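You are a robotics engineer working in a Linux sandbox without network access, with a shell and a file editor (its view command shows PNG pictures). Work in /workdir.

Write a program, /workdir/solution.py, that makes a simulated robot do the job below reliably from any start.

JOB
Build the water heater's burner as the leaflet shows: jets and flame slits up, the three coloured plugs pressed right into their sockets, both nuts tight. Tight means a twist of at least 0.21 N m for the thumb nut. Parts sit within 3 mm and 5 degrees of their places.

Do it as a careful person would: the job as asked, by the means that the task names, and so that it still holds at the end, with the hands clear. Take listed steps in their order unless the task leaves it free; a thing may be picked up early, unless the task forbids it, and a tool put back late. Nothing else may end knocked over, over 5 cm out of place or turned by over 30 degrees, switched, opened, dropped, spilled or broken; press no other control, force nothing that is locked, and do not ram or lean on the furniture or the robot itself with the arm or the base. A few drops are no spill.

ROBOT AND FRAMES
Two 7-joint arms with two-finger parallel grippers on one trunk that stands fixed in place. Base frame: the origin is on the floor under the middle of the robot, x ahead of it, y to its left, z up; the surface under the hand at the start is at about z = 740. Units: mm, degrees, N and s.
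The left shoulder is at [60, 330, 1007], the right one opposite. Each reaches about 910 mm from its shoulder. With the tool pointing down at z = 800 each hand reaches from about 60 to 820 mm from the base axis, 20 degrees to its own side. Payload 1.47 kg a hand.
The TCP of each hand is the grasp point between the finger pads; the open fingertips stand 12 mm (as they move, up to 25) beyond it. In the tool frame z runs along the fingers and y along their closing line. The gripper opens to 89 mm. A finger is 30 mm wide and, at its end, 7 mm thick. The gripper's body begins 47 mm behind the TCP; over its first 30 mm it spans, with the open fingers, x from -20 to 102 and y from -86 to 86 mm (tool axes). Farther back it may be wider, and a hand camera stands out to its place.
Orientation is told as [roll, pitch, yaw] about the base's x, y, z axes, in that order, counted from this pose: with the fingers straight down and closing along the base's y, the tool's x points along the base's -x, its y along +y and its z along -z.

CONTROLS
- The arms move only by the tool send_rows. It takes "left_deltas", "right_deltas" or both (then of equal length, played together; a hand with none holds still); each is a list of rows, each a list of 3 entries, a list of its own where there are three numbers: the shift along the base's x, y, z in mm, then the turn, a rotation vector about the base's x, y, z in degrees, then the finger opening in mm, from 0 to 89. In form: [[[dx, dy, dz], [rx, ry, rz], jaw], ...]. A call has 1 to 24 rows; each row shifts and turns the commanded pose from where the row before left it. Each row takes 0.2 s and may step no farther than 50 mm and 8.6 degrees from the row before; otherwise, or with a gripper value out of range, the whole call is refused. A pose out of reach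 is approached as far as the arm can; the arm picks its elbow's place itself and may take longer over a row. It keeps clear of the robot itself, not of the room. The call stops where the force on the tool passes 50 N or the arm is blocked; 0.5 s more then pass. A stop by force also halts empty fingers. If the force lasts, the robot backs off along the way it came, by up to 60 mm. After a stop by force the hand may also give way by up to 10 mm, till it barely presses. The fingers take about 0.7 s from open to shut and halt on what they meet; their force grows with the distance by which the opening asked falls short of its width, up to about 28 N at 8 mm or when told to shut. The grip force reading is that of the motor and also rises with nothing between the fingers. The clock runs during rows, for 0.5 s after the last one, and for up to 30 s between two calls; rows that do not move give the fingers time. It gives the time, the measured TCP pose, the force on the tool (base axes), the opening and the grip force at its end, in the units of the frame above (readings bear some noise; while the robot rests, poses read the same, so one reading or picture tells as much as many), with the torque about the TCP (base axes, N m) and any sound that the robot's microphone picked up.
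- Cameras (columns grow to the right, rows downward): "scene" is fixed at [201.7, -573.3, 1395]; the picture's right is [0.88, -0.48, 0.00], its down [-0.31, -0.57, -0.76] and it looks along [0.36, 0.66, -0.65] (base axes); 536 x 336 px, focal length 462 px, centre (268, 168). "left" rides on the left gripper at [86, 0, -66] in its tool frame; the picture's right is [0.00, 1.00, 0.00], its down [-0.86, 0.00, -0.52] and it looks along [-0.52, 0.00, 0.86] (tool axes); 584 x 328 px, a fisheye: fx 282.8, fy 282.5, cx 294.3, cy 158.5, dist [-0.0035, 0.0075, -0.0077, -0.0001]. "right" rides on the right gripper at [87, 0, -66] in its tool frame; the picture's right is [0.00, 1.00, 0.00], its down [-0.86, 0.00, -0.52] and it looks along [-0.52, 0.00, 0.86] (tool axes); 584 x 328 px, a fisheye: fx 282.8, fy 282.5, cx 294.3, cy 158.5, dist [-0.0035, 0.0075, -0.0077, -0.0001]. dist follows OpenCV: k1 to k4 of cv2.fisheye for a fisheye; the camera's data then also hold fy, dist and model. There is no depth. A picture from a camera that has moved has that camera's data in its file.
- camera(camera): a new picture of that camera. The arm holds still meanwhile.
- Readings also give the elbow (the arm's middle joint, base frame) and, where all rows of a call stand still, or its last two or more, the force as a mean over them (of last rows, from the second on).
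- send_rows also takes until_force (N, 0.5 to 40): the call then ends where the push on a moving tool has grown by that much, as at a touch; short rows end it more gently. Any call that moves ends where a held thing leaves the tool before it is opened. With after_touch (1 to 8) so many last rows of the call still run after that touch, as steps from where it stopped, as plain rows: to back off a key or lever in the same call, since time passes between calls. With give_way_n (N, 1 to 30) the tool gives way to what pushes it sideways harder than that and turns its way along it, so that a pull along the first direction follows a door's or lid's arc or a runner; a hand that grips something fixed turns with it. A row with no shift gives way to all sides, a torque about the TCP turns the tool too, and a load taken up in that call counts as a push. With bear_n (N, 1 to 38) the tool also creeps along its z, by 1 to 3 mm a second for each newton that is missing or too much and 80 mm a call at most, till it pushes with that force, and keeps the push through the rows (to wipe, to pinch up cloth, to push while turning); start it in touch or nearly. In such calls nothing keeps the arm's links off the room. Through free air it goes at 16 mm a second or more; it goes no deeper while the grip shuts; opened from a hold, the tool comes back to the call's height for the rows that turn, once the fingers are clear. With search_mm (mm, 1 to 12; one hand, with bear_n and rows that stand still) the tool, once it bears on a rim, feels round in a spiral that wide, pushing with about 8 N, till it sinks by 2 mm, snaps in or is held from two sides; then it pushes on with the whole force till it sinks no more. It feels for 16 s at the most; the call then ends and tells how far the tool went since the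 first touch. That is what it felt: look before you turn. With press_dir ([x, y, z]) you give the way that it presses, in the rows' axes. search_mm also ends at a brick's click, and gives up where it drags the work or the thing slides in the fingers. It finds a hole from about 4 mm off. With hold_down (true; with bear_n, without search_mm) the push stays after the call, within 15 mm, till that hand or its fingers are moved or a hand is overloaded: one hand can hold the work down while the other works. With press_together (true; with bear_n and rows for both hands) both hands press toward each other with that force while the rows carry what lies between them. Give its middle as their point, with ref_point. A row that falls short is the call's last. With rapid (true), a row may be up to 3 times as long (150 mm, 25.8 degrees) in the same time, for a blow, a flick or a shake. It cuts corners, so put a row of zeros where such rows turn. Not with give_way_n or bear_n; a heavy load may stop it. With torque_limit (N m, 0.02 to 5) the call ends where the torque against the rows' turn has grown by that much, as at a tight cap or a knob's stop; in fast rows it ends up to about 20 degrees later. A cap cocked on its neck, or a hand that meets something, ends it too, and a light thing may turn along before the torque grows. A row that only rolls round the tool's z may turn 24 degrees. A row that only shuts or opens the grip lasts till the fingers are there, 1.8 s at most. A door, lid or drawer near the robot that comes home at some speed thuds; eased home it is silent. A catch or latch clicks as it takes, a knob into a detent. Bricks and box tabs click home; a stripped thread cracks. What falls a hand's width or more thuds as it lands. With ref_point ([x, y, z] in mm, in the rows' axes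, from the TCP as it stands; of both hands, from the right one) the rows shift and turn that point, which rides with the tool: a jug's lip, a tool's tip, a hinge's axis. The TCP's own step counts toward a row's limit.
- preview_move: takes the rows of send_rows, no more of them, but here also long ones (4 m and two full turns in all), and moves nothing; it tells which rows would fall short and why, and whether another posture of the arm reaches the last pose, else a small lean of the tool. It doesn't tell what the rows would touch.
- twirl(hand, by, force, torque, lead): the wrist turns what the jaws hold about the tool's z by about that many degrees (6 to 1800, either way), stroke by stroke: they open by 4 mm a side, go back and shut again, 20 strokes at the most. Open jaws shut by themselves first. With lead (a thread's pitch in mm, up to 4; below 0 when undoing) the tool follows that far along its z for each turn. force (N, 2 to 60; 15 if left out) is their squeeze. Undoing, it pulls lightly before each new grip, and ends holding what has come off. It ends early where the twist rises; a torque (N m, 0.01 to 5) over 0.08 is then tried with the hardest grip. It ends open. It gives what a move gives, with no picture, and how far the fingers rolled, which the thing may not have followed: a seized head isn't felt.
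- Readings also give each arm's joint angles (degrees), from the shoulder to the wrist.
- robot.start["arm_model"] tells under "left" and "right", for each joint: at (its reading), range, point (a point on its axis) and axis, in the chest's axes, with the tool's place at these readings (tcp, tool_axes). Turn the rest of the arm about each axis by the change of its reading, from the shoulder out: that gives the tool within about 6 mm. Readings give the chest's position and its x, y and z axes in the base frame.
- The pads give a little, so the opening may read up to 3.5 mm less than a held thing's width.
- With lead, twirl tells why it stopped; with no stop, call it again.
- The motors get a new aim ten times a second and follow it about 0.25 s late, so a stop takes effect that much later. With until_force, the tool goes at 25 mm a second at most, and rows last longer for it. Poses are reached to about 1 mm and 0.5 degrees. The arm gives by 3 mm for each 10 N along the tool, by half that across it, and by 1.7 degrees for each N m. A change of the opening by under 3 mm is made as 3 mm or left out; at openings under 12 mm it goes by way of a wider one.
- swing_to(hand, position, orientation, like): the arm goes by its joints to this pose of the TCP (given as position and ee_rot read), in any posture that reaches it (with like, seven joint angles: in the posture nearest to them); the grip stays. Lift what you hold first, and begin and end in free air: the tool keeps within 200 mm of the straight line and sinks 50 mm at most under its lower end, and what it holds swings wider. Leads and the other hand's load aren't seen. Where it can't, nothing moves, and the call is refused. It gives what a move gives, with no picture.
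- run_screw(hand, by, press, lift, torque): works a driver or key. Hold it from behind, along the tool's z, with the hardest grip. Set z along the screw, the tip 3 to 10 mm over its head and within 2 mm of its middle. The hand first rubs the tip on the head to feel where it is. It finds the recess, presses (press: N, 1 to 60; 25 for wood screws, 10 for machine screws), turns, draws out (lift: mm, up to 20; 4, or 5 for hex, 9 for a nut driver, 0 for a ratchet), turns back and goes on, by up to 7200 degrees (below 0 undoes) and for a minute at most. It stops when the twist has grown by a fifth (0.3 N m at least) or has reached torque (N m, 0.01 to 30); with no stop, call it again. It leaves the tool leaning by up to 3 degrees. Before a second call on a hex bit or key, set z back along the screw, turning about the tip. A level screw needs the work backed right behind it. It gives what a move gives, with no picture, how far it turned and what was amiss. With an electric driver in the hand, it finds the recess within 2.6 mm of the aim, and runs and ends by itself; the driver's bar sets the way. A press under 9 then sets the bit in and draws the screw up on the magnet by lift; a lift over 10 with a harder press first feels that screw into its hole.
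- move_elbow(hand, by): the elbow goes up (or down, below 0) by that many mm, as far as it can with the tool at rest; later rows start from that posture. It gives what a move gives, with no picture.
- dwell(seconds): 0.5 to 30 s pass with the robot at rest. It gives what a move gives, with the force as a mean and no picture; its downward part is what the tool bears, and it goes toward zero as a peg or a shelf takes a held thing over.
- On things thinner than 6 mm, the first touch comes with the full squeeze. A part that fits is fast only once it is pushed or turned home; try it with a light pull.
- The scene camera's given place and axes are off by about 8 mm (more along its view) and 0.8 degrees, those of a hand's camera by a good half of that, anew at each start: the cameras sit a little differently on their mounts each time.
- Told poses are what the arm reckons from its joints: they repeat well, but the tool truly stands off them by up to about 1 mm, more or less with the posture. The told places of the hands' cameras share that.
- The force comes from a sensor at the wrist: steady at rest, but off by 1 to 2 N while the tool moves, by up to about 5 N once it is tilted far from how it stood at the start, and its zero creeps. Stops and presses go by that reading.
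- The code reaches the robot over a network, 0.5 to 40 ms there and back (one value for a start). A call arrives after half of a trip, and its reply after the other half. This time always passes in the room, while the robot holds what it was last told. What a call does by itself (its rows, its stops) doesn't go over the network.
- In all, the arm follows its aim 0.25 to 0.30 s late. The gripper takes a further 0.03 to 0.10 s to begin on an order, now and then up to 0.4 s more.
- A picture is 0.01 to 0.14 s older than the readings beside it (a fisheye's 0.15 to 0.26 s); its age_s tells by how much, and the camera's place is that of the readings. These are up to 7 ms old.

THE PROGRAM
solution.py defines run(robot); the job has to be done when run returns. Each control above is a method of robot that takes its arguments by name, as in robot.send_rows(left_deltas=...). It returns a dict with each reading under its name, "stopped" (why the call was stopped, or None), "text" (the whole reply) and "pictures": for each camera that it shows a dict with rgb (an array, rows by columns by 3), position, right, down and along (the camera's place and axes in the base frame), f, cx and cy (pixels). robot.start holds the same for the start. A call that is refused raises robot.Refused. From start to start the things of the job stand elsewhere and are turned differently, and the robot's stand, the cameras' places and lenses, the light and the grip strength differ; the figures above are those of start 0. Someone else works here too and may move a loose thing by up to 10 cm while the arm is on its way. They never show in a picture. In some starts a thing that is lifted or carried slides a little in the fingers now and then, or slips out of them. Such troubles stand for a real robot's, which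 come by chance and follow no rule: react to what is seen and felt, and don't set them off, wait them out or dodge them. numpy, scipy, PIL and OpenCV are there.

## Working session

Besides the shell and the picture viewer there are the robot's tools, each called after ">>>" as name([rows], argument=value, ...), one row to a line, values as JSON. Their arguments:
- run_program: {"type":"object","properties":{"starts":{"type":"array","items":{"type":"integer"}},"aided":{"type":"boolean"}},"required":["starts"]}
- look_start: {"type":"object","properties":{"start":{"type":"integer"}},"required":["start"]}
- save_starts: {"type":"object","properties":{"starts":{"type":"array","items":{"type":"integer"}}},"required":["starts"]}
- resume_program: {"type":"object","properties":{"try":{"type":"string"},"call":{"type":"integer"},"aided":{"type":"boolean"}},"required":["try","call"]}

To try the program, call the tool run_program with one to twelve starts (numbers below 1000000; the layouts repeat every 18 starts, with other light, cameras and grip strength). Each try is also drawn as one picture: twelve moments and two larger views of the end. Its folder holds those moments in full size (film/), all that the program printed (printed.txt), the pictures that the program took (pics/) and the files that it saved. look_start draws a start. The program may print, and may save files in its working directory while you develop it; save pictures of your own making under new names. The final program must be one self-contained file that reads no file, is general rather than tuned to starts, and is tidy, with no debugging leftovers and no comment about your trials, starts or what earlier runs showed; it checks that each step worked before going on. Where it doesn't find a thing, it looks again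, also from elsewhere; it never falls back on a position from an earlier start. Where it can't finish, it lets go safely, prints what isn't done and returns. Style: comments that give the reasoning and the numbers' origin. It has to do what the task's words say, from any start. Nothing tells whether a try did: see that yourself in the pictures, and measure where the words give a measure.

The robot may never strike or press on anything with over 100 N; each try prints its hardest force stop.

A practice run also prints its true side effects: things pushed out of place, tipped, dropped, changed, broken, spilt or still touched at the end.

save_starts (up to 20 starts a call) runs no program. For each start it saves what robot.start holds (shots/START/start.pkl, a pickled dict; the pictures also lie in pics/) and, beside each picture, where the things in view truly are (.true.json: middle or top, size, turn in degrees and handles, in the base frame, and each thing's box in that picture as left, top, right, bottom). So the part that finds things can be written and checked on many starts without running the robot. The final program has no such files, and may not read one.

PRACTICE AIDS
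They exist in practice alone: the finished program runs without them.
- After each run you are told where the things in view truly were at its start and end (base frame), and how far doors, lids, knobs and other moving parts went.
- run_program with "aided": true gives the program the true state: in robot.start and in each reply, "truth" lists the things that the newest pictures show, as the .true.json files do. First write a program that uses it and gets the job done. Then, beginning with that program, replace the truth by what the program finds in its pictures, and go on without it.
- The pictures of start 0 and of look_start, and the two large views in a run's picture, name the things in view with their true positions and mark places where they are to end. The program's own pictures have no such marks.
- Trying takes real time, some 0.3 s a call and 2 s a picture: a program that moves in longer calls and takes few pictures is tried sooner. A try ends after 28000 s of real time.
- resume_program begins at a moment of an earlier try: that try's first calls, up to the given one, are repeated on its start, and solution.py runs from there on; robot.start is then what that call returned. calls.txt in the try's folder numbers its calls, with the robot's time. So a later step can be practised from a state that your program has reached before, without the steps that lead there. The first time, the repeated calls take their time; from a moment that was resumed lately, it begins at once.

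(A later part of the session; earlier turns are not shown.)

```bash
cd /workdir && cat src/d_find.py src/d_lost.py src/e_map.py
```

```text
# ---------------------------------------------------------------------------------------------
# Finding things: outlines and colours are matched in a plan view, then checked in the pictures.
# ---------------------------------------------------------------------------------------------

# Middle and spread of each colour's tint (see View.tint), measured on the parts.
COLOURS = {"brass": ((0.35, -0.8, -0.2), (0.2, 0.25, 0.8)), "red": ((1.0, -0.13, -0.4), (0.3, 0.2, 0.6)),
           "blue": ((-0.27, 0.47, -0.4), (0.2, 0.17, 0.5)), "white": ((0.14, -0.1, 0.3), (0.09, 0.08, 0.3)),
           "dark": ((0.11, -0.05, -0.85), (0.1, 0.1, 0.4)), "table": ((0, 0, 0), (0.08, 0.06, 0.7)),
           "steel": ((0.16, -0.11, -0.4), (0.08, 0.06, 0.9)), "wood": ((0.33, -0.41, -0.1), (0.1, 0.12, 0.5)),
           "sky": ((-0.45, 0.38, -0.35), (0.2, 0.15, 0.5))}


def likeness(tint, colour):
    middle, spread = COLOURS[colour]
    return np.exp(-0.5 * np.sum(((tint - middle) / spread) ** 2, -1))


class Kind:
    """A sort of thing. `rests` are the ways it can lie, each a pose over its spot on the table and the height
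    of the outline that it shows from above; it is laid down in the first. `paint` gives points of known colour;
    `yaws` is the range of turns in which it looks different."""

    def __init__(self, name, shape, rests, paint, yaws=(0, 180)):
        self.name, self.shape, self.rests, self.paint, self.yaws = name, shape, rests, paint, yaws


def dots(a, b, count=9):
    return np.linspace(a, b, count)


def plug_kind(colour):
    paint = {colour: dots((0, 0, 4), (0, 0, 18)), "brass": dots((0, 0, -12), (0, 0, -4)),
             "table": box((0,), (-10, 10), (-14, -8, 30, 36, 42))}
    # It lies on its body, or tipped by 13 degrees over the body's shoulder, on the end of its tip.
    rests = [(shift(5.5) @ turn(1, 90 + tip) @ shift(-BODY, 0, -20.5), BODY + tip / 10) for tip in (0, 13)]
    return Kind(colour, PLUGS[colour], rests, paint, (0, 360))


LEAFLETS = Kind("leaflet", BOARD, [(shift(), 1)], {
    "white": dots((-205, 4, 6), (205, 4, 6), 40),
    "table": np.r_[dots((-200, -8, 0), (200, -8, 0)), box((-228, -218, 218, 228), (0, 4), (0,))]}, (-105, -75))
FRAMES = Kind("frame", FRAME, [(shift(), 49)], {
    colour: circle(x, SOCKET_Y, SOCKET_TOP, 8, 8) for colour, (x, _) in SOCKETS.items()}, (0, 360))
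MANIFOLDS = Kind("manifold", MANIFOLD, [(shift(), 18)], {"brass": dots((-90, 0, 18), (90, 0, 18), 40)})
BARS = Kind("bar", BAR, [(shift(), 55), (shift(z=8), 63)], {"steel": box(range(-50, 51, 5), (-4, 4), (55,))})
STRAPS = Kind("strap", STRAP, [(shift(), 9), (shift(z=12), 21)], {"dark": dots((-105, 0, 9), (105, 0, 9), 40)})
NUTS = Kind("nut", NUT, [(shift(), 14)], {"brass": circle(0, 0, 14, 9)}, (0, 1))
BLOCKS = Kind("block", Shape([box((-58, 58), (-20, 20), (0, 23))]), [(shift(), 23)],
              {"wood": box(range(-50, 51, 10), (-14, 14), (23,))})
RACKS = Kind("rack", Shape([box((-48, 48), (-40, 40), (0, 8))] + [box(xs, (-40, 40), (8, 22)) for xs in (
    (-48, -41), (-27, -7), (7, 27), (41, 48))]), [(shift(), 22)], {"wood": box((-17, 17), range(-35, 36, 7), (22,))})
RESTS = Kind("rest", Shape([box((-72, 72), (-8, 8), (0, 3))] + [box(xs, (-20, 20), (0, 12)) for xs in (
    (-72, -88), (72, 88))]), [(shift(), 7)],
    {"wood": np.r_[dots((-65, 0, 3), (65, 0, 3)), box((-80, 80), (-15, 0, 15), (12,))]})
HOUSINGS = Kind("housing", Shape([rod(0, 0, 0, 106, 29)]), [(shift(), 106)], {"sky": circle(0, 0, 106, 22)}, (0, 1))
PLUG_KINDS = {colour: plug_kind(colour) for colour in SOCKETS}

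CELL = 2.0  # of a plan view; a pixel covers 1.5 mm from the survey's height
TOP = np.array([[210, -620], [960, 620]])  # the stretch of table that the hands reach, from its near edge


def plan_view(views, height, colours, area):
    """What the views agree on at one height: layers of edge direction and of each colour."""
    grid = np.stack(np.meshgrid(*map(np.arange, *area, (CELL, CELL)), [height], indexing="ij"), -1)[:, :, 0]
    layers = np.zeros(grid.shape[:2] + (2 + len(colours),), np.float32)
    total = np.full(grid.shape[:2], 0.02, np.float32)
    for view in views:
        eye = view.pose[:3, 3]
        reach = (eye[2] - height) * 1.3
        patch = tuple(slice(*np.clip((eye[i] + np.array([-reach, reach]) - area[0][i]) // CELL, 0, None).astype(int))
                      for i in (0, 1))
        if min(grid[patch].shape) < 3:
            continue
        pixels = view.project(grid[patch])
        # Steep views count most: they look past the neighbours.
        weight = view.covers(pixels) * np.exp(-3 * (norm(grid[patch][..., :2] - eye[:2]) / reach) ** 2)
        tone = sample(view.tone, pixels)
        gx, gy = np.gradient(tone, axis=(0, 1))
        xx, yy, xy = np.sum(gx * gx, -1), np.sum(gy * gy, -1), np.sum(gx * gy, -1)
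        tint = view.tint(255 * tone ** 2)
        strength = xx + yy + Edges.STEP ** 2
        layers[patch] += weight[..., None] * np.dstack(
            [(xx - yy) / strength, 2 * xy / strength] + [likeness(tint, colour) for colour in colours])
        total[patch] += weight
    return layers / total[..., None]


def likely_spots(kind, rest, level, views, area, count):
    """The best places of a thing in the plan view, as (score, pose)."""
    radius = norm(apply(rest, kind.shape.corners)[:, :2]).max()
    coarse = 1 if radius < 70 else 2  # big things need less detail
    layers = plan_view(views, TABLE + level, list(kind.paint), area)
    layers = cv2.blur(layers, (2 * coarse - 1,) * 2)[::coarse, ::coarse]
    cell, half = CELL * coarse, int(radius / CELL / coarse) + 2
    index = kind.shape.shown(apply(inv(rest), [0, 0, 5000]))
    index = index[abs(apply(rest, kind.shape.points[index])[:, 2] - level) < 8]
    best = np.full(layers.shape[:2], -1, np.float32)
    yaws = np.zeros_like(best)
    for yaw in np.arange(*kind.yaws, min(np.degrees(1.5 * cell / radius), 10)):
        pose = turn(2, yaw) @ rest
        tx, ty = (kind.shape.tangents[index] @ pose[:2, :3].T).T
        share = kind.shape.lengths[index] / np.sum(kind.shape.lengths[index] * (tx ** 2 + ty ** 2))
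        marks = [(kind.shape.points[index], share * value) for value in (ty ** 2 - tx ** 2, -2 * tx * ty)]
        marks += [(points, 0.7 / len(points) / len(kind.paint)) for points in kind.paint.values()]
        score = 0
        for layer, (points, value) in enumerate(marks):
            kernel = np.zeros((2 * half + 1,) * 2, np.float32)
            np.add.at(kernel, tuple((apply(pose, points)[:, :2] / cell + half).round().astype(int).T), value)
            score = score + cv2.filter2D(layers[..., layer], -1, kernel, borderType=cv2.BORDER_CONSTANT)
        yaws[score > best], best = yaw, np.maximum(best, score)
    peaks = np.argwhere(best == cv2.dilate(best, np.ones((9, 9), np.uint8)))
    peaks = peaks[np.argsort(-best[tuple(peaks.T)])[:count]]
    return [(best[i, j], shift(*(area[0] + cell * np.array([i, j])), TABLE) @ turn(2, yaws[i, j]) @ rest)
            for i, j in peaks]


def nearest(views, pose, count):
    return sorted(views, key=lambda view: norm(view.pose[:3, 3] - pose[:3, 3])
                  + 1000 * ~view.covers(view.project(pose[:3, 3])))[:count]


class Thing:
    def __init__(self, shape, pose, kind=None):
        self.shape, self.pose, self.kind = shape, pose, kind
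        self.handled = False  # once a part has been gripped or has fallen, it may lie any way up

    @property
    def middle(self):
        return apply(self.pose, self.shape.middle)

    @property
    def corners(self):
        return apply(self.pose, self.shape.corners)

    def footprint(self):
        return cv2.convexHull(self.corners[:, :2].astype(np.float32))

    def overlaps(self, other):
        """Whether the two would have to stand in the same place."""
        a, b = self.footprint(), other.footprint()
        return cv2.intersectConvexConvex(a, b)[0] > 0.25 * min(cv2.contourArea(a), cv2.contourArea(b))


def colour_match(kind, pose, views):
    """How well the pictures show all of a thing's colours where they should be (0 to 1)."""
    product = 1.0
    for colour, points in kind.paint.items():
        pixels = [view.project(apply(pose, points)) for view in views]
        alike = [likeness(view.tint(sample(view.rgb, at[None])[0]), colour) * view.covers(at)
                 for view, at in zip(views, pixels)]
        product *= np.percentile(alike, 70, axis=0).mean()  # some views are blocked or dazzled
    return product ** (1 / len(kind.paint))


def find(kind, count, views, known=(), area=TOP, least=0.2):
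    """Up to `count` things of a kind that are not among the known ones, the surest first."""
    tried = []
    for rest, level in kind.rests:
        spots = [(score, pose) for score, pose in likely_spots(kind, rest, level, views, area, 30 * count)
                 if not any(Thing(kind.shape, pose).overlaps(other) for other in known)]
        for score, pose in spots[:2 * count + 3]:
            close = nearest(views, pose, 5)
            pose, match = fit(kind.shape, pose, close, widths=(3, 2, 1.3, 1))
            # From afar a part on its stand is hard to tell from one on the table, and is the likelier.
            belief = score * match * colour_match(kind, pose, close) * (1.3 if kind.shape.foot(rest) > 4 else 1)
            tried.append((belief, Thing(kind.shape, pose, kind)))
    found = []
    for belief, thing in sorted(tried, key=lambda entry: -entry[0]):
        if belief > least and not any(thing.overlaps(other) for other in found):
            found.append(thing)
    return found[:count]


def look_closely(thing, views, others, sideways):
    """Fits a lying thing that may have rolled `sideways` or tipped a little; returns its pose and the match."""
    tipped = [thing.pose @ inv(a) @ b for (a, _), (b, _) in itertools.permutations(thing.kind.rests, 2)]
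    tipped = [pose for pose in tipped if abs(thing.shape.foot(pose) - thing.shape.foot(thing.pose)) < 1]
    across = turn(2, heading(sideways))
    fits = []
    for pose, x, y in itertools.product([thing.pose, *tipped], range(-12, 13, 4), (0, -4, 4)):
        seen, match = fit(thing.shape, shift(*apply(across, [x, y, 0])) @ pose, views, (3, 3, 0.7, 0, 0, 4),
                          others=others, widths=(4, 2, 1.3, 1))
        # Bare metal mirrors its surroundings, so colour only has a say. The height is better known than seen.
        fits.append((shift(z=(pose - seen)[2, 3]) @ seen, match * (1 + colour_match(thing.kind, seen, views)) / 2))
    return best_of(fits)


# ---------------------------------------------------------------------------------------------
# Finding a part that has fallen: it may lie any way up, aslant, and on top of other things.
# ---------------------------------------------------------------------------------------------


def standing(shape, turned):
    """The rest in which a shape that is turned so stands with its middle over its spot."""
    rest = turned @ shift(*-shape.middle)
    return shift(z=-shape.foot(rest)) @ rest


def fallen(kind, shape, paint, *ways):
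    """A kind with more rests than its usual ones; each is given by a turn and its outline's height."""
    rests = kind.rests + [(standing(shape, turned), level) for turned, level in ways]
    return Kind(kind.name, shape, rests, paint, (0, 360))


ON_SIDE, ON_END, ON_HEAD = turn(0, 90), turn(1, 90), turn(0, 180)
FALLEN = {MANIFOLDS: fallen(MANIFOLDS, MANIFOLD, {"brass": dots((-90, 0, 9), (90, 0, 9), 40)}, (ON_SIDE, 15)),
          BARS: fallen(BARS, BEADED_BAR, {"steel": box(range(-45, 46, 10), (-3, 3), (12, 27, 42))}, (ON_SIDE, 12)),
          STRAPS: fallen(STRAPS, STRAP, {"dark": dots((-105, 0, 4), (105, 0, 4), 40)}, (ON_SIDE, 22)),
          NUTS: fallen(NUTS, NUT, {"brass": circle(0, 0, 9, 9)}, (ON_HEAD, 10), (ON_END, 20)),
          **{kind: fallen(kind, kind.shape, {key: kind.paint[key] for key in (colour, "brass")})
             for colour, kind in PLUG_KINDS.items()}}
# Ways to set a fit off anew, about the part's middle: small and large nudges, tilts, and rolls about its length.
JOLTS = [jolt for nudges in (2 * qmc.Halton(6, scramble=False).random(37)[1:] - 1).reshape(3, 12, 6) for jolt in (
    *(nudge(six * (9, 9, 9, 22, 22, 22) / (1 + 2 * (n % 2))) for n, six in enumerate(nudges)),
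    *turn(1, [-35, 35]), *turn(0, [90, 270, 180]))]


def unexplained(view, known):
    """A copy of a view that is blind to the edges of the known things."""
    drawn = np.zeros(view.free.shape, np.uint8)
    for thing in known:
        index = thing.shape.shown(apply(inv(thing.pose), view.pose[:3, 3]))
        half = thing.shape.tangents[index] * thing.shape.lengths[index, None] / 2
        ends = view.project(apply(thing.pose, thing.shape.points[index, None] + [[-1], [1]] * half[:, None]))
        cv2.polylines(drawn, ends.round().astype(np.int32), False, 1, 2)
    view = copy.copy(view)
    view.free = view.free & (drawn == 0)
    return view


def beside(pose, things):
    """The things that could hide or bear a part at a pose."""
    return [t for t in things if t.shape.outside(apply(inv(t.pose), pose[None, :3, 3])).min() < 130]


def perch(kind, pose, known):
    """How far a part is from lying on something: by how much it floats, or is sunk into things.
    A part that is back on its stand hides it, so the stand's height counts as a floor too."""
    shape = kind.shape

    def height(points):
        return min([points[:, 2].min() - TABLE] + [t.shape.outside(apply(inv(t.pose), points)).min() for t in known])

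    pierced = min([0] + [shape.outside(apply(inv(pose) @ t.pose, t.shape.points)).min() for t in known])
    core = min(height(apply(pose, (shape.points + 2 * shape.middle) / 3)), 0)
    off_floors = [abs(shape.foot(pose) - shape.foot(rest) - TABLE) for rest, _ in kind.rests]
    return abs(min(height(apply(pose, shape.points)), *off_floors)) - pierced - 4 * core


def belief_in(kind, pose, views, known):
    """Fits a fallen part freely; returns its pose and how well that accounts for the pictures."""
    if kind is FALLEN[BARS] and pose[2, 2] > 0.9:  # an upright bar is known by its top; its sides mirror other things
        kind = BARS
    middle = shift(*apply(pose, kind.shape.middle))
    pose, match = fit(kind.shape, pose, views, (4, 4, 4, 6, 6, 6), middle, known, (4, 2.5, 1.5, 1))
    if pose[2, 2] < -0.7 and kind.shape is not NUT:  # only a nut comes to rest on its head
        return pose, 0.0
    if abs(pose[2, :3]).max() < 0.998 and kind.name not in SOCKETS:  # flat, within 3.6 degrees, is likelier than aslant
        match *= 0.8
    return pose, match * np.sqrt(colour_match(kind, pose, views)) / (1 + (perch(kind, pose, known) / 9) ** 2)


def jolted(kind, pose, views, known, jolts=JOLTS):
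    """The best of many fits, each of which starts a little off the best so far."""
    best, middle = belief_in(kind, pose, views, known), shift(*kind.shape.middle)
    for jolt in jolts:
        best = best_of([best, belief_in(kind, best[0] @ middle @ jolt @ inv(middle), views, known)])
    return best


def likely_falls(kind, views, known, lost, guesses):
    """A few poses in which a part may lie that was lost at a point, the likeliest first. It is sought on
    the whole table, and near that point also at each height up to the strap's."""
    area = np.clip(lost[:2] + [[-220], [220]], *TOP)
    blind = {view: unexplained(view, known) for view in views}
    spots = [spot for (rest, level), raised in itertools.product(kind.rests, range(0, 100, 9))
             for spot in likely_spots(kind, shift(z=raised) @ rest, level + raised, blind.values(),
                                      area if raised else TOP, 12)
             if perch(kind, spot[1], beside(spot[1], known)) < 14]
    poses = guesses + [pose for _, pose in sorted(spots, key=lambda spot: -spot[0])[:50]]
    for jolts, count in (([], 10), (JOLTS[:17], 4)):
        fits = [jolted(kind, pose, [blind[view] for view in nearest(views, pose, 6)], beside(pose, known), jolts)
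                for pose in poses]
        poses = []
        for pose, _ in sorted(fits, key=lambda seen: -seen[1] / (1 + (norm(seen[0][:2, 3] - lost[:2]) / 300) ** 2)):
            if len(poses) < count and all(norm(apply(pose - other, kind.shape.middle)) > 10 for other in poses):
                poses.append(pose)
    return poses


def settled(kind, pose, held):
    """A pose put in terms of the rest that it is nearest to, and right into that rest if it is within the error
    of a fit. Round parts look alike at any turn about their axis, the others at a half turn. A plug that
    stands in its socket is given the turn in which it was last `held`."""
    if kind.name in SOCKETS and pose[2, 2] > 0.9:
        return pose @ turn(2, heading(held[:, 0]) - heading(pose[:, 0]))
    spins = turn(2, np.arange(0, 360, 5 if kind.shape is NUT or kind.name in SOCKETS else 180))
    choices = []
    for spun, (rest, _) in itertools.product(pose @ spins, kind.rests):
        flat = turn(2, heading((spun @ inv(rest))[:, 0])) @ rest
        flat = shift(*(apply(pose, kind.shape.middle) - apply(flat, kind.shape.middle))[:2], TABLE) @ flat
        choices.append((norm(apply(spun - flat, kind.shape.corners)).max(), -spun[2, :3] @ rest[2, :3], spun, flat))
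    off, _, _, flat = min(choices, key=lambda choice: choice[0])
    return flat if off < 3.5 else min(choices, key=lambda choice: choice[1])[2]


# ---------------------------------------------------------------------------------------------
# Everything else on the table, as boxes to keep clear of.
# ---------------------------------------------------------------------------------------------

GRID, TALLEST = 3.0, 180.0  # the map's cell; apart from the leaflets, nothing is taller than the cruet's handle
MAPPED = TOP + [[110, 0], [0, 0]]  # nearer the table's edge the cameras look past things at the floor
COLUMNS = np.stack(np.meshgrid(*map(np.arange, *MAPPED, (GRID, GRID)), [TABLE], indexing="ij"), -1)[:, :, 0]
PARTS = {STRAPS: 1, MANIFOLDS: 1, NUTS: 2, BARS: 6, **dict.fromkeys(PLUG_KINDS.values(), 1)}
# What a raised part hides of its stand: a bar's share of its rack, and the strap's rest.
STANDS = {BARS: Shape([box((-40, 40), (-17, 17), (0, 22))]), STRAPS: RESTS.shape}


def backdrop(view, leaflets):
    """Mask of the pixels that show the bare table or a leaflet's paper."""
    red, blue, light = np.moveaxis(view.tint(255 * view.tone ** 2), -1, 0)
    # Grey things are at least 0.15 warmer than the table, the blue filter housings 0.5 colder.
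    mask = (red - blue < 0.09) & (red - blue > -0.25) & (abs(red + blue) < 0.15) & (light > -0.8)
    board = np.zeros(mask.shape, np.uint8)
    for leaflet in leaflets:
        face = np.linspace(dots((-208, 0, 1), (208, 0, 1), 30), dots((-208, 150, 265), (208, 150, 265), 30), 30)
        rim = np.r_[face[0], face[:, -1], face[-1, ::-1], face[::-1, 0]]
        if apply(inv(leaflet.pose), view.pose[:3, 3]) @ [0, -267, 150] > 0:  # seen from its front
            cv2.fillPoly(board, [view.project(apply(leaflet.pose, rim)).round().astype(np.int32)], 1)
    return (mask | (board > 0) & (abs(red - blue - 0.2) < 0.15) & (light > -0.4)) & view.free


def clutter(views, known):
    """Boxes round whatever hides the table and is not a known thing.

    A point is free if two cameras look through it at the backdrop; the rest counts as solid."""
    masks = [backdrop(view, [t for t in known if t.kind is LEAFLETS]) for view in views]

    def solid(points):
        votes = 0
        for view, mask in zip(views, masks):
            column, row = np.clip(view.project(points).round(), 0, view.size - 1).astype(int).T
            votes = votes + mask[row, column]
        return votes < 2

    taken = solid(COLUMNS.reshape(-1, 3) + [0, 0, 3 * GRID]).reshape(COLUMNS.shape[:2]).astype(np.uint8)
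    for thing in known:
        rim = ((thing.footprint()[:, 0] - MAPPED[0]) / GRID).round().astype(np.int32)[:, ::-1].copy()
        cv2.fillConvexPoly(taken, rim, 0)
        cv2.polylines(taken, [rim], True, 0, 7)  # and the shadow at its foot
    cells = np.argwhere(cv2.morphologyEx(taken, cv2.MORPH_OPEN, np.ones((4, 4), np.uint8)))
    points = COLUMNS[tuple(cells.T)]
    heights = np.max([level * solid(points + [0, 0, level]) for level in np.arange(TALLEST, 0, -3 * GRID)], 0)
    tiles = (cells // 15) @ [1000, 1]
    boxes = []
    for tile in np.unique(tiles):
        low, high = points[tiles == tile].min(0) - GRID, points[tiles == tile].max(0) + GRID
        top = TABLE + np.percentile(heights[tiles == tile], 80) + 3 * GRID
        boxes.append(box((low[0], high[0]), (low[1], high[1]), (TABLE, top)))
    return [Thing(Shape(boxes, step=200.0), shift())] if boxes else []


def find_leaflets(views):
    leaflets = find(LEAFLETS, 3, views, area=MAPPED + [[250, -330], [50, 330]])
    for leaflet in leaflets:
        leaflet.shape = LEAFLET
    return leaflets


def take_stock(views, known, unseen=()):
    """Everything on the table: the known things, the parts that were found, and the things to keep clear of.
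    No look-alike is taken for a part that is known to be `unseen`."""
    things = list(known)
    for kind, count in [(HOUSINGS, 3), *PARTS.items(), (BLOCKS, 1)]:
        count -= sum(thing.kind is kind for thing in [*known, *unseen])
        things += find(kind, count, views, things) if count > 0 else []
    for kind, count in ((RACKS, 2), (RESTS, 1)):
        things += find(kind, count, views, [thing for thing in things if thing.kind not in PARTS])
    for thing in list(things):
        if thing.kind in STANDS and abs(thing.pose[2, 3] - TABLE - thing.kind.rests[1][0][2, 3]) < 0.1:
            things.append(Thing(STANDS[thing.kind], shift(z=TABLE - thing.pose[2, 3]) @ thing.pose))
    return things + clutter(views, things)
```

```bash
cd /workdir && cat src/f_arm.py; sed -n 282,300p src/h_job.py
```

```text
# ---------------------------------------------------------------------------------------------
# The arms.
# ---------------------------------------------------------------------------------------------

# The links at zero joint angles, as robot.start["arm_model"] gives them.
UPPER, FORE, WRIST = np.array([[52.5, 0, 293], [-77.5, 0, 342.5], [-76, 0, 247]])
OPEN = 89.0
SIDES = (1, -1)  # left and right, as the sign of y


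class Mishap(Exception):
    """A try at a step has gone wrong."""


def shoulder(side):
    return np.array([60.0, 330.0 * side, 1007.0])


def posture(tool, side):
    """The easiest posture that reaches a pose, as (strain, last joint's angle, wrist, elbow), or None.

    The last joint's angle is tried in steps; the other six follow from it in closed form."""
    q7 = np.arange(-168, 169, 2.0)
    r6 = (tool @ turn(2, -q7 - 180))[:, :3, :3]
    wrist = tool[:3, 3] - r6 @ WRIST
    reach = np.einsum("nji,nj->ni", r6, wrist - shoulder(side))
    length, apart = norm(reach), norm(wrist - shoulder(-side))
    bend = (length ** 2 - UPPER @ UPPER - FORE @ FORE) / (2 * norm(UPPER) * norm(FORE))
    q4 = np.degrees(np.arccos(np.clip(bend, -1, 1))) + heading(UPPER[::-2]) - heading(FORE[::-2])
    span = turn(1, -q4)[:, :3, :3] @ UPPER + FORE
    sine = -reach[:, 1] / span[:, 0]
    q5 = np.degrees(np.arcsin(np.clip(sine, -1, 1)))
    q6 = np.degrees(np.arctan2(span[:, 0] * np.cos(np.radians(q5)), span[:, 2])
                    - np.arctan2(reach[:, 0], reach[:, 2]))
    q6 = (q6 + 140) % 360 - 140
    r4 = r6 @ (turn(1, -q6) @ turn(2, -q5))[:, :3, :3]
    swivel = np.degrees(np.arcsin(r4[:, 2, 1]))
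    # The arm is straight at 649 mm; the wrist is singular at q6 = 0; the last joint ends at 175; within
    # 250 mm of the other shoulder the wrist meets the other arm. The strain rises steeply toward these.
    good = ((length < 648) & (length > 250) & (abs(sine) < 1) & (q6 > 12) & (q6 < 165) & (abs(swivel) < 35)
            & (apart > 250))
    comfort = (swivel / 15) ** 2 + (q5 / 80) ** 2
    strain = (comfort + np.interp(length, (600, 640, 648), (0, 2, 12)) + np.interp(q6, (12, 16, 30), (8, 1.4, 0))
              + np.interp(abs(q7), (140, 156, 166), (0, 1.6, 12)) + np.interp(apart, (250, 290, 330), (12, 2, 0)))
    best = np.argmin(np.where(good, comfort + length / 20, np.inf))
    if not good[best] or abs(q7[best]) > 166:
        return None
    return strain[best], q7[best], wrist[best], wrist[best] - r4[best] @ FORE


def lean_and_yaw(tool):
    """An orientation as a yaw about the vertical, followed by the least lean (a rotation vector)."""
    axis = np.cross([0, 0, -1.0], tool[:3, 2])
    lean = axis / (norm(axis) + 1e-12) * heading([-tool[2, 2], norm(axis)])
    return lean, heading((nudge(np.r_[0, 0, 0, -lean]) @ tool @ DOWN)[:3, 0])


def line(start, goal, side, step=40.0):
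    """Poses along a straight line, in steps that fit into rows.

    The last joint cannot pass the yaw at which the camera points to the shoulder, so a wide
    turn goes the way round that avoids it."""
    (lean0, yaw0), (lean1, yaw1) = lean_and_yaw(start), lean_and_yaw(goal)
    sweep = (yaw1 - yaw0 + 180) % 360 - 180
    if abs(sweep) > 12:
        bearing0, bearing1 = (heading(apply(t, [0, 0, -WRIST[2]]) - shoulder(side)) for t in (start, goal))
        sweep = bearing1 + (yaw1 - bearing1) % 360 - bearing0 - (yaw0 - bearing0) % 360
    way = goal[:3, 3] - start[:3, 3]
    count = max(1, int(np.ceil(max(norm(way) / step, (norm(lean1 - lean0) + abs(sweep)) / 7))))
    return [nudge(np.r_[start[:3, 3] + t * way, lean0 + t * (lean1 - lean0)]) @ turn(2, yaw0 + t * sweep) @ DOWN
            for t in np.arange(1, count + 1) / count]


class Arm:
    def __init__(self, robot, name):
        self.robot, self.name, self.side = robot, name, 1 if name == "left" else -1
        self.camera = Camera()
        self.jaw = OPEN
        self.held = self.taken = None  # the part in the fingers, in tool axes: as last seen and as taken
        self.heard = ""
        self.read(robot.start)
        self.unloaded = self.force  # the force reading in free air

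    def read(self, reply):
        self.tool = shift(*reply[self.name + "_position"])
        self.tool[:3, :3] = Rotation.from_euler("xyz", reply[self.name + "_ee_rot"], degrees=True).as_matrix()
        self.tool = self.tool @ DOWN
        self.force = np.array(reply[self.name + "_ft_force"], float)
        self.width = reply[self.name + "_grip_width"]
        self.joints = np.array(reply[self.name + "_joint angles"], float)
        self.stopped = reply["stopped"] or ("out of reach" if "out of reach" in reply["text"] else None)
        self.heard += "".join(line for line in reply["text"].split("\n") if line.startswith("heard"))

    def call(self, control, **arguments):
        """Runs one of the robot's moves and takes its readings."""
        try:
            reply = control(**arguments)
        except self.robot.Refused as refusal:
            raise Mishap(f"a move was refused ({refusal})") from refusal
        self.read(reply)
        return reply

    def follow(self, poses, **options):
        """Sends rows through the poses. They count from the measured pose, so no error adds up."""
        for first in range(0, len(poses), 24):
            batch = poses[first:first + 24]
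            rows = [[(b[:3, 3] - a[:3, 3]).tolist(), rotvec(b @ inv(a)).tolist(), float(self.jaw)]
                    for a, b in zip([self.tool] + batch, batch)]
            self.call(self.robot.send_rows, **{self.name + "_deltas": rows}, **options)
            if self.stopped:
                break
        return not self.stopped

    def go(self, goal, step=40.0, **options):
        return self.follow(line(self.tool, goal, self.side, step), **options)

    def rest(self, rows=2, **options):
        return self.follow([self.tool] * rows, **options)

    def settle(self, goal):
        """Gets closer to a pose than one move does. The arm ignores steps under a millimetre, so each
        correction goes by way of a point 3 mm higher; half of each error is chance and is left alone."""
        for _ in range(5):
            error = (self.tool - goal)[:2, 3]
            if norm(error) < 0.35:
                break
            self.follow([shift(*error * min(0.5, 0.4 / norm(error)), z) @ goal for z in (3, 1.5, 0)])

    def press(self, newtons):
        """Pushes straight down with a force, and gives way to what pushes sideways. With no force it
        takes a push back, so that the arm does not spring when the fingers let go."""
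        for _ in range(8):
            excess = self.force - self.unloaded - [0, 0, newtons]
            if norm(excess) < 3:
                break
            # The arm gives by 0.3 mm a newton along the tool and by half of that across; the pads add to it.
            way = 0.18 * (excess + self.tool[:3, 2] * (self.tool[:3, 2] @ excess))
            self.follow([shift(*share * way) @ self.tool for share in (1 / 3, 2 / 3, 1, 1)])

    def roll_to(self, angle):
        """Turns the last joint to an angle; the left arm's counts the other way round."""
        sweep = self.side * (self.joints[6] - angle)
        self.follow([self.tool @ turn(2, a) for a in np.linspace(0, sweep, int(abs(sweep) / 8) + 2)[1:]])

    def grip(self, opening):
        self.jaw = opening
        self.rest(3)

    def unwind(self, goal):
        """Move by move the shoulder's first and third joints wind against each other, toward their ends.
        This swings the arm to a pose near its shoulder, in the plain posture that it has there."""
        plain = [-self.side * float(heading(goal[:3, 3] - shoulder(self.side))), -35, 0, 127, 0, 89, 0]
        if abs(self.joints - plain)[[0, 2]].max() > 30 or max(gap(self.tool, goal)) > 6:
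            angles = Rotation.from_matrix((goal @ DOWN)[:3, :3]).as_euler("xyz", degrees=True)
            self.call(self.robot.swing_to, hand=self.name, position=goal[:3, 3].tolist(),
                      orientation=angles.tolist(), like=plain)

    def twirl(self, by):
        """Turns a nut on its stud (M6, 1 mm a turn); returns by how much, and whether it came tight.
        The task asks for 0.21 N m; 0.3 leaves room for the error of the reading. Undoing takes more."""
        force, torque = (20, 0.3) if by > 0 else (60, 1.0)
        reply = self.call(self.robot.twirl, hand=self.name, by=by, force=force, torque=torque, lead=float(np.sign(by)))
        return abs(reply["fingers rolled"]), "rose to the torque" in reply["text"]

    def look(self):
        self.rest(1)  # a picture is up to 0.26 s old, so the hand has to be still for that long
        self.unloaded = self.force
        picture = self.robot.camera(camera=self.name)["pictures"][self.name]
        return View(picture, self.camera, self.tool, self.width)
    def pick(self, arm, thing, grasp):
        """Finds a part again from close by, and grips it."""
        tool = thing.pose @ grasp.tool
        roomy = [opening for opening in grasp.opening + np.array([0, 3, 9, 15])
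                 if opening <= OPEN and clearance(tool, arm.side, opening, self.around(thing), lift_way(tool))[0] > 4]
        arm.jaw = max(roomy, default=grasp.opening)
        # The camera sees a grasp edge-on, so it also looks from one side.
        stands = [(5, above(tool))] + [(2 - abs(y) / 40 - z / 90, shift(z=z) @ above(tool) @ shift(y=y))
                                       for y in (55, -55, 30, -30) for z in (45, 20)]
        _, aside = min(stands, key=lambda stand: stand[0] + view_cost(stand[1], arm.side, arm.jaw, self.around()))
        views = []
        for pose in (aside, above(tool)):
            self.travel(arm, pose, fresh=not views)
            views.append(arm.look())
        near = [t for t in self.around(thing) if t.shape in SOLID and gap(t.pose, thing.pose)[0] < 150]
        pose, match = look_closely(thing, views, near, tool[:3, 1])
        print("   pick", (pose - thing.pose)[:3, 3], round(gap(pose, thing.pose)[1], 1), round(match, 2))
        if match < 0.2:
            raise Mishap("the part is not where it was")
```

```bash
cd /workdir && cat src/g_plan.py
```

```text
# ---------------------------------------------------------------------------------------------
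# Planning: clearance, grasps, and ways through the air.
# ---------------------------------------------------------------------------------------------

# The hand behind the fingers, in tool axes: body, motor, camera on its bracket, and wrist.
HAND = np.array([np.r_[box((-22, 34), (-52, 52), (-47,)), box((-38, 38), (-52, 52), (-160,))],
                 box((-58, -30), (-20, 20), (-122, -82)),
                 [(x, y, z) for x, z in ((98, -63), (113, -86), (84, -102), (69, -81)) for y in (-17, 17)],
                 [(x, y, z) for x, z in ((75, -88), (84, -100), (34, -128), (34, -112)) for y in (-10, 10)],
                 box((-40, 40), (-40, 40), (-290, -160))])
HAND_AXES = np.array([(1, 0, 0), (0, 1, 0), (0, 0, 1), (0, 1, 1), (0, -1, 1), (4, 0, 3), (-3, 0, 4), (-7, 0, 1)], float)
CUBE = box(*[(-45, 45)] * 3)  # a piece of the forearm
MARGINS = np.array([0, 0, 1, 2] * 2 + [4] * len(HAND) + [10] * 3)  # the farther from the fingertips, the less sure
ROOMY = 12.0  # more clearance than this is no better


def separation(solids, axes, way, things):
    """For each convex solid, its least distance from the things as it moves along `way`.

    Convex solids are at least as far apart as the gap between their shadows on any axis."""
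    least = np.full(len(solids), 2 * ROOMY)
    ends = np.concatenate([solids, solids + way], 1)
    low, high = ends.min((0, 1)) - 2 * ROOMY, ends.max((0, 1)) + 2 * ROOMY
    for thing in things:
        corners, own = thing.corners, thing.pose[:3, :3].T
        if (corners.min(0) < high).all() and (corners.max(0) > low).all():
            crossed = np.cross(np.r_[axes[:3], [UP]][:, None], np.r_[own, axes[:3]]).reshape(-1, 3)
            tried = np.r_[axes, thing.shape.axes @ own, crossed[norm(crossed) > 0.05]]
            tried /= norm(tried)[:, None]
            a, b, first = ends @ tried.T, corners @ tried.T, thing.shape.first_corner
            gaps = np.maximum(a.min(1)[:, None] - np.maximum.reduceat(b, first),
                              np.minimum.reduceat(b, first) - a.max(1)[:, None])
            least = np.minimum(least, gaps.max(2).min(1))
    return least


def clearance(tool, side, opening, things, way=np.zeros(3)):
    """How much room the arm has at a pose and along a way from it, and its posture (None if out of reach)."""
    reached = posture(tool, side)
    if reached is None:
        return -np.inf, None
    wrist, elbow = reached[2:]
    forearm = [CUBE @ tool[:3, :3].T + wrist + share * (elbow - wrist) for share in (0, 0.25, 0.5)]
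    solids = np.r_[apply(tool, np.r_[finger_solids(opening), HAND]), forearm]
    room = solids[..., 2].min(1) - TABLE
    room[(MARGINS == 0) & (room > 0.7)] = ROOMY  # the table's height is well known: fingertips may come close
    room = np.minimum(room, separation(solids, HAND_AXES @ tool[:3, :3].T, way, things))
    return min((room - MARGINS).min(), ROOMY), reached


def pinch(width, low, top, along=0.0, yaw=0.0, pitch=0.0, roll=0.0):
    """The tool's pose for a part that lies along x on z = 0. The fingers reach down to `low`; what
    they have below `top` is centred `along` the part, counted toward the camera."""
    tool = turn(0, roll) @ turn(1, pitch) @ DOWN
    tip = fingertip(width)
    pads = apply(tool, box(np.arange(-15, 16, 2), (0,), np.arange(tip, tip - 40, -2)))
    lift = low - pads[:, 2].min()
    x, y, _ = pads[pads[:, 2] + lift < top].mean(0)
    return turn(2, yaw) @ shift(-along - x, -y, lift) @ tool


class Grasp:
    """A way to hold a part. `tool` is the tool's pose in the part's axes as it is taken, `held` once the pads
    have squared it, and `laid` as it is laid down, which is in the rest `stage` of its STAGES.
    `fits` is whether it can be put into the burner like this."""

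    def __init__(self, tool, width, cost, fits=False, held=None, laid=None, stage=0, slack=8.0):
        self.tool, self.width, self.cost, self.fits, self.stage = tool, width, cost, fits, stage
        self.held = tool if held is None else held
        self.laid = self.held if laid is None else laid
        self.opening = width + slack


def across(width, low, top, alongs, cost=0.0, rolls=(0,), slack=8.0):
    """Grasps across a long part; the first of `alongs` is the best. A roll about the part's length
    takes it by a diagonal, which reaches farther; that is undone to lay it down."""
    return [Grasp(pinch(width, low, top, along, yaw, pitch, roll), width,
                  cost + abs(along - alongs[0]) / 20 + abs(pitch) / 12 + abs(roll) / 15, not roll,
                  pinch(width, max(low, 1.5), top, along, yaw, pitch), slack=slack)
            for along in alongs for pitch in PITCHES for yaw in (0, 180) for roll in rolls]


def plug_grasps(colour):
    """A lying plug has to be stood up, so a grasp that fits leans over its tip by 40 degrees or more;
    with the camera on the upper side it also shows the pin."""
    back = inv(PLUG_KINDS[colour].rests[0][0])
    grasps = []
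    for yaw, pitch, along in itertools.product((0, 180), range(-60, 61, 10), (0, -4, 4)):
        tool = back @ shift(-2) @ pinch(2 * BODY, 1.2, 13, along, yaw, pitch)
        lean = np.degrees(np.arccos(-tool[2, 2]))  # from upright, once the plug stands
        cost = abs(along) / 4 + (abs(lean - 40) / 20 + (yaw > 0) if lean < 52 else abs(pitch) / 20)
        grasps.append(Grasp(tool, 2 * BODY, cost, lean < 52))
    return grasps


def prying_grasps(colour, count=20000):
    """For a plug in a tight place, many more grasps: a little askew on its body, on its pin or
    its tip alone, or end to end. Each reaches as deep past the plug's axis as the table allows."""
    lying = PLUG_KINDS[colour].rests[0][0]
    pin, _, tip = (np.ptp(solid[:, 0]) for solid in PLUGS[colour].solids)
    grasps = []
    for n, (a, b, c, d, e) in enumerate(2 * qmc.Halton(5, scramble=False).random(count) - 1):
        # Width, point on the plug's axis, point on the pads, yaw, roll, shift to one finger, and cost.
        width, along, spot, yaw, roll, aside, cost = [
            (2 * BODY, 10 + 8 * a, 12 * e, 12 * d, 13 * c, 0, 1), (2 * BODY, 10 + 8 * a, 12 * e, 0, 13 * c, 1.5 * d, 1),
            (pin, -12 + a, 12 * e, 0, 13 * c, 0, 4), (tip, 40 + 3 * a, 12 * e, 0, 13 * c, 0, 3 + 6 / tip),
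            (60, 15.4, 12 * e, 90, 0, 2 * d, 4)][n % 7 % 5]
        tool = (shift(*apply(lying, [0, 0, along])) @ turn(2, yaw + 180 * (n // 7 % 2)) @ turn(0, roll)
                @ turn(1, 50 * b) @ DOWN @ shift(-spot, aside, -fingertip(width)))
        bite = (apply(tool, [finger_solids(width), finger_solids(width + 6)])[..., 2].min() - 1) / -tool[2, 2]
        tool = inv(lying) @ tool @ shift(z=bite)
        body = apply(inv(tool), PLUGS[colour].solids[1])[:, 0]
        # Fingers that close on a thin end have to miss the body.
        if bite > 2.5 and (width >= 2 * BODY or max(body.min(), -body.max()) > 16):
            grasps.append(Grasp(tool, width, cost + 20 / min(bite, 15 - abs(spot)) ** 2 + abs(b) + abs(d), slack=6))
    return grasps


def side_grasps(shape, width, top, alongs):
    """For a long part that has fallen on its side. It cannot be rolled upright with a finger under it, so a grasp
    that leans far over one end stands it on the other; the rest only take it out of a tight place."""
    back, grasps = inv(standing(shape, ON_SIDE)), []
    for along, yaw, pitch in itertools.product(alongs, (0, 180), (0, -20, 20, -40, 45, 50, 55)):
        tool = back @ pinch(width, 1.2, top, along, yaw, pitch)
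        if abs(pitch) < 40:
            grasps.append(Grasp(tool, width, abs(along) / 20 + abs(pitch) / 12, stage=2))
        else:  # told from the side that makes the end under the hand the upper one
            held = turn(2, 180 * (tool[0, 2] < 0)) @ tool
            grasps.append(Grasp(tool, width, abs(along) / 20 + (pitch != 50), held=held, stage=1))
    return grasps


def nut_turns(now, then, spins, stage):
    """Grasps that turn a nut by a quarter, from one rest to another. Each corner of the fingertips just clears the
    table in one of the two; for a better hold the nut is let go 2 mm over the table."""
    grasps = []
    for pitch, yaw in itertools.product((55, 50, 45, -35, -40), (0, 180)):
        tool = inv(now) @ pinch(28, 1, 14, 0, yaw, pitch)
        if (then @ tool)[2, 2] < 0:
            tool = shift(*then[2, :3] * (-1 - apply(then @ tool, finger_solids(28))[..., 2].min())) @ tool
            laid, cost = shift(*2 * then[2, :3]) @ tool, abs(pitch - 55) / 30
            grasps += [Grasp(turn(2, spin) @ tool, 28, cost, held=tool, laid=laid, stage=stage) for spin in spins]
    return grasps


def strap_rolls():
    """A strap on its edge is leant over by 40 degrees, twice what tips it, and sinks flat as the hand leaves."""
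    tools = [(along, inv(standing(STRAP, ON_SIDE)) @ pinch(9, 12, 22, along, yaw, pitch))
             for along in (0, -45, 45, -85, 85) for yaw in (0, 180) for pitch in PITCHES]
    leant = shift(y=-11) @ turn(0, 50) @ shift(y=11)
    return [Grasp(tool, 9, 3 + abs(along) / 20, laid=leant @ tool) for along, tool in tools]


def nut_grasps():
    """Only a straight and centred grasp can turn a nut on its stud; the others move it or turn it over."""
    grasps = nut_turns(UPTURNED, ON_RIM, range(0, 360, 15), 1) + nut_turns(ON_RIM, UPRIGHT, (0,), 0)
    for pitch, along, yaw in itertools.product(PITCHES, (0, -7, 7), range(0, 360, 15)):
        cost = abs(pitch) / 12 + abs(along) / 4
        grasps += [Grasp(pinch(28, 3, 14, along, yaw, pitch), 28, cost, cost == 0),
                   Grasp(inv(UPTURNED) @ pinch(28, 1.2, 10, along, yaw, pitch), 28, cost, stage=2)]
    for pitch, along, yaw, spin in itertools.product(PITCHES, (0, -6, 6, -11, 11), (0, 180), (0, -15, 15, -30, 30)):
        tool = inv(ON_RIM) @ shift(2) @ pinch(28, 9, 22, along, yaw, pitch)
        cost = abs(pitch) / 12 + abs(along) / 4 + abs(spin) / 15
        grasps.append(Grasp(turn(2, spin) @ tool, 28, cost, held=tool, stage=1))
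    return grasps


PITCHES = (0, -15, 15, -30, 30, -45, 45)
# The rests through which a fallen part is turned upright, last first.
STAGES = {kind: [kind.rests[0][0]] + [standing(kind.shape, turned) for turned in {
    MANIFOLDS: (ON_END, ON_SIDE), BARS: (ON_END, ON_SIDE), NUTS: (ON_END, ON_HEAD)}.get(kind, ())] for kind in PARTS}
UPRIGHT, ON_RIM, UPTURNED = STAGES[NUTS]
# The manifold and the strap are taken off centre, so that the camera sees one end. Fingertips go
# 12 mm down a bar, where they still fit between two, and stay above the underside of strap and nuts.
GRASPS = {MANIFOLDS: (across(18, 6, 18, (15, 0, 30, -15, 45, -30, -45)) + across(18, 10, 18, (15, 0, 30), 1)
                      + across(19, 8, 18, (0, 20, -20), 1, (-8, 8)) + across(24, 6, 18, (0,), 3, (-20, 20))
                      + side_grasps(MANIFOLD, 26, 17, (-15, 15, -45, 45))),
          BARS: (across(12, 42, 55, (0, 10, -10, 20, -20, 30, -30), slack=5)
                 + side_grasps(BAR, 55, 12, (0, -15, 15, -30, 30))),
          STRAPS: (across(22, 1.5, 9, (40, 20, 0)) + across(24, -0.5, 10, (0, 30, -30), 3, (-25, -18, 18, 25))
                   + strap_rolls()),
          NUTS: nut_grasps(),
          **{kind: plug_grasps(colour) for colour, kind in PLUG_KINDS.items()}}
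LIFT = 50.0  # how far the hand comes and goes straight
HANDLING = 6  # the cost of laying a part down and taking it again
COST = operator.itemgetter(0)  # each option begins with its cost


def lift_way(tool):
    """The way up along which the fingers slide off a part."""
    way = UP - tool[2, 1] * tool[:3, 1]
    return LIFT * way / norm(way)


def from_above(tool):
    """Whether the hand leans by 63 degrees at most; any flatter, and its body would meet the table."""
    return tool[2, 2] < -0.45


def stance_cost(tool, side, opening, things):
    """What speaks against coming down to a pose with the fingers this far open; inf if it cannot be.
    As a last resort the margins may be used up."""
    if not from_above(tool):
        return np.inf
    way = lift_way(tool)
    room, reached = clearance(tool, side, opening, things, way)
    lifted = posture(shift(*way) @ tool, side) if room > -2 else None
    if lifted is None:
        return np.inf
    return 8 / max(room, 1) + 6 * max(1 - room, 0) + (reached[0] + lifted[0]) / 2


def view_cost(tool, side, opening, things):
    """What speaks against stopping at a pose for a picture."""
    room, reached = clearance(tool, side, opening, things)
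    return ROOMY - room + reached[0] if reached else np.inf


def options(grasps, poses, things, misses):
    """All (cost, side, grasp, pose) with which a part at one of the poses can be held, the best first.
    `misses` are the (side, tool) that have gone wrong; whatever is like one of them costs more."""

    def cost(side, grasp, tool):
        alike = sum(side == hand and max(gap(tool, missed)) < 30 for hand, missed in misses)
        return grasp.cost + 3 * alike + stance_cost(tool, side, grasp.opening, things)

    tried = ((cost(side, grasp, pose @ grasp.tool), side, grasp, pose)
             for grasp, pose, side in itertools.product(grasps, poses, SIDES))
    return sorted((option for option in tried if option[0] < np.inf), key=COST)


def ways_to_take(thing, things, misses):
    """The options for taking a part from where it lies."""
    grasps = GRASPS[thing.kind]
    picks = options(grasps, [thing.pose], things, misses)
    if thing.kind.name in SOCKETS and (not picks or picks[0][0] > 5):
        return options(grasps + prying_grasps(thing.kind.name), [thing.pose], things, misses)
    return picks


def plan_drag(thing, things):
    """How to draw a part out of a tight place with the shut fingertips on top of it: (side, tool, way), or None."""

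    def room(offset, way):
        return separation((thing.corners + offset)[None], thing.pose[:3, :3].T, way, things)[0]

    def cost(tool, side, way):
        return sum(stance_cost(shift(*at) @ tool, side, 0, things) for at in (still, way))

    still, top = np.zeros(3), shift(*thing.middle[:2], thing.corners[:, 2].max())
    tools = [(abs(lean) / 10, top @ turn(2, yaw) @ turn(axis, lean) @ DOWN @ shift(z=-fingertip(0)))
             for yaw in range(0, 360, 30) for axis, lean in [(0, 0), (0, -20), (0, 20), (1, -20), (1, 20)]]
    ways = [length * turn(2, angle)[:3, 0] for length in (15, 25, 40, 60, 85) for angle in range(0, 360, 15)]
    ways = [way for way in ways if room(still, way) > min(room(still, still), 0) - 1]
    for way in sorted(ways, key=lambda way: norm(way) / 40 - room(way, still))[:20]:
        tried = ((own + cost(tool, side, way), side, tool) for own, tool in tools for side in SIDES)
        least, side, tool = min(tried, key=COST)
        if least < np.inf:
            return side, tool, way
    return None


def free_spots(thing, rest, things):
    """Poses in which a part can be laid down in a rest, in the open: the roomiest and nearest first."""
    solid = np.zeros(COLUMNS.shape[:2], np.uint8)
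    for other in things:
        for corners in other.shape.solids:
            cells = ((apply(other.pose, corners)[:, 1::-1] - MAPPED[0, ::-1]) / GRID).astype(np.int32)
            cv2.fillConvexPoly(solid, cv2.convexHull(cells), 1)
    room = GRID * cv2.distanceTransform(1 - solid, cv2.DIST_L2, 5)
    spots = []
    for x, y, yaw in itertools.product(range(360, 741, 30), range(-330, 331, 30), range(0, 360, 30)):
        pose = shift(x, y, TABLE) @ turn(2, yaw) @ rest
        cells = ((apply(pose, thing.shape.points[::5])[:, :2] - MAPPED[0]) / GRID).astype(int)
        if cells[:, 0].min() > 5 and room[tuple(cells.T)].min() > 15:
            spots.append((min(room[tuple(cells.T)].min(), 60) - gap(pose, thing.pose)[0] / 25, pose))
    return [pose for _, pose in sorted(spots, key=lambda spot: -spot[0])]


def plan_move(thing, targets, things, misses):
    """How to take a part toward one of its target poses: (side, grasp, where to put it, whether that is a target),
    or None. Where no one grasp suits both ends, it is first laid down somewhere handier, or turned."""
    grasps, picks = GRASPS[thing.kind], ways_to_take(thing, things, misses)
    places = options([grasp for grasp in grasps if grasp.fits], targets, things, misses)
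    direct = [(cost + more, side, grasp, target, True) for cost, side, grasp, _ in picks
              for more, other_side, other, target in places if other is grasp and other_side == side]
    best = min(direct, key=COST, default=(np.inf,))
    for stage, rest in enumerate(STAGES[thing.kind] if places else ()):
        takes = [pick for pick in picks if pick[2].stage == stage][:4]
        # What it costs from that rest on, for each hand and grasp that gets the part any further.
        onward = {(side, grasp): places[0][0] + grasp.cost + HANDLING * (grasp.stage + 1.5)
                  for grasp in grasps if grasp.stage < stage for side in SIDES}
        onward.update({(side, grasp): cost for cost, side, grasp, _ in places[::-1]})
        onward = [(cost, side, grasp) for (side, grasp), cost in onward.items() if from_above(rest @ grasp.tool)]
        onward = sorted(onward, key=COST)[:6 + 6 * stage]
        if takes and onward and takes[0][0] + HANDLING + onward[0][0] < best[0]:
            for spot in free_spots(thing, rest, things)[:450:1 if stage else 3]:
                first, side, grasp = min(((cost + stance_cost(spot @ way.laid, hand, way.opening, things), hand, way)
                                          for cost, hand, way, _ in takes), key=COST)
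                if first + HANDLING + onward[0][0] < best[0]:
                    again = min(cost + stance_cost(spot @ way.tool, hand, way.opening, things)
                                for cost, hand, way in onward)
                    best = min(best, (first + HANDLING + again, side, grasp, spot, False), key=COST)
    return best[1:] if best[0] < np.inf else None


def passable(poses, side, opening, things, load, least):
    """Whether the arm can follow the poses, with room for itself and its load (corners in tool axes)."""
    last = None
    for pose, following in zip(poses, poses[1:] + poses[-1:]):
        way = following[:3, 3] - pose[:3, 3]
        room, reached = clearance(pose, side, opening, things, way)
        if room < least or (last and abs(reached[1] - last[1]) > 60):
            return False
        if load is not None and separation(apply(pose, load)[None], pose[:3, :3].T, way, things)[0] < 2 * least:
            return False
        last = reached
    return True


def plan_way(start, goal, side, opening, things, load=None):
    """Poses from start to goal: up, across and down, as low as is roomy. Where the far reach or a
    leaflet is in the way, the hand draws back toward the middle of its reach as it rises."""
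    middle = np.array([450.0, 150.0 * side, 0.0])
    lowest = max(min(start[2, 3], goal[2, 3]), TABLE + 110)  # above the bars, wherever they have been put

    def leaving(pose, height, share):
        rise = max(height - pose[2, 3], 0)
        straight = next((z for z in np.arange(rise, 0, -15) if posture(shift(z=z + 10) @ pose, side)), 0)
        return [pose, shift(z=straight) @ pose, shift(*share * (middle - pose[:3, 3])[:2], rise) @ pose]

    def legs(corners):
        return [pose for a, b in zip(corners, corners[1:]) if max(gap(a, b)) > 0.1 for pose in line(a, b, side)]

    detours = itertools.product(range(0, 241, 30), (0, 0.15, 0.3, 0.6, 1))
    for rise, share in sorted(detours, key=lambda detour: detour[0] + 200 * detour[1]):
        out, back = (leaving(pose, lowest + rise, share) for pose in (start, goal))
        if (passable(out, side, opening, things, load, -1) and passable(back, side, opening, things, load, -1)
                and passable([out[2]] + legs([out[2], back[2]]), side, opening, things, load, 7)):
            return legs(out + back[::-1])
    return None
```

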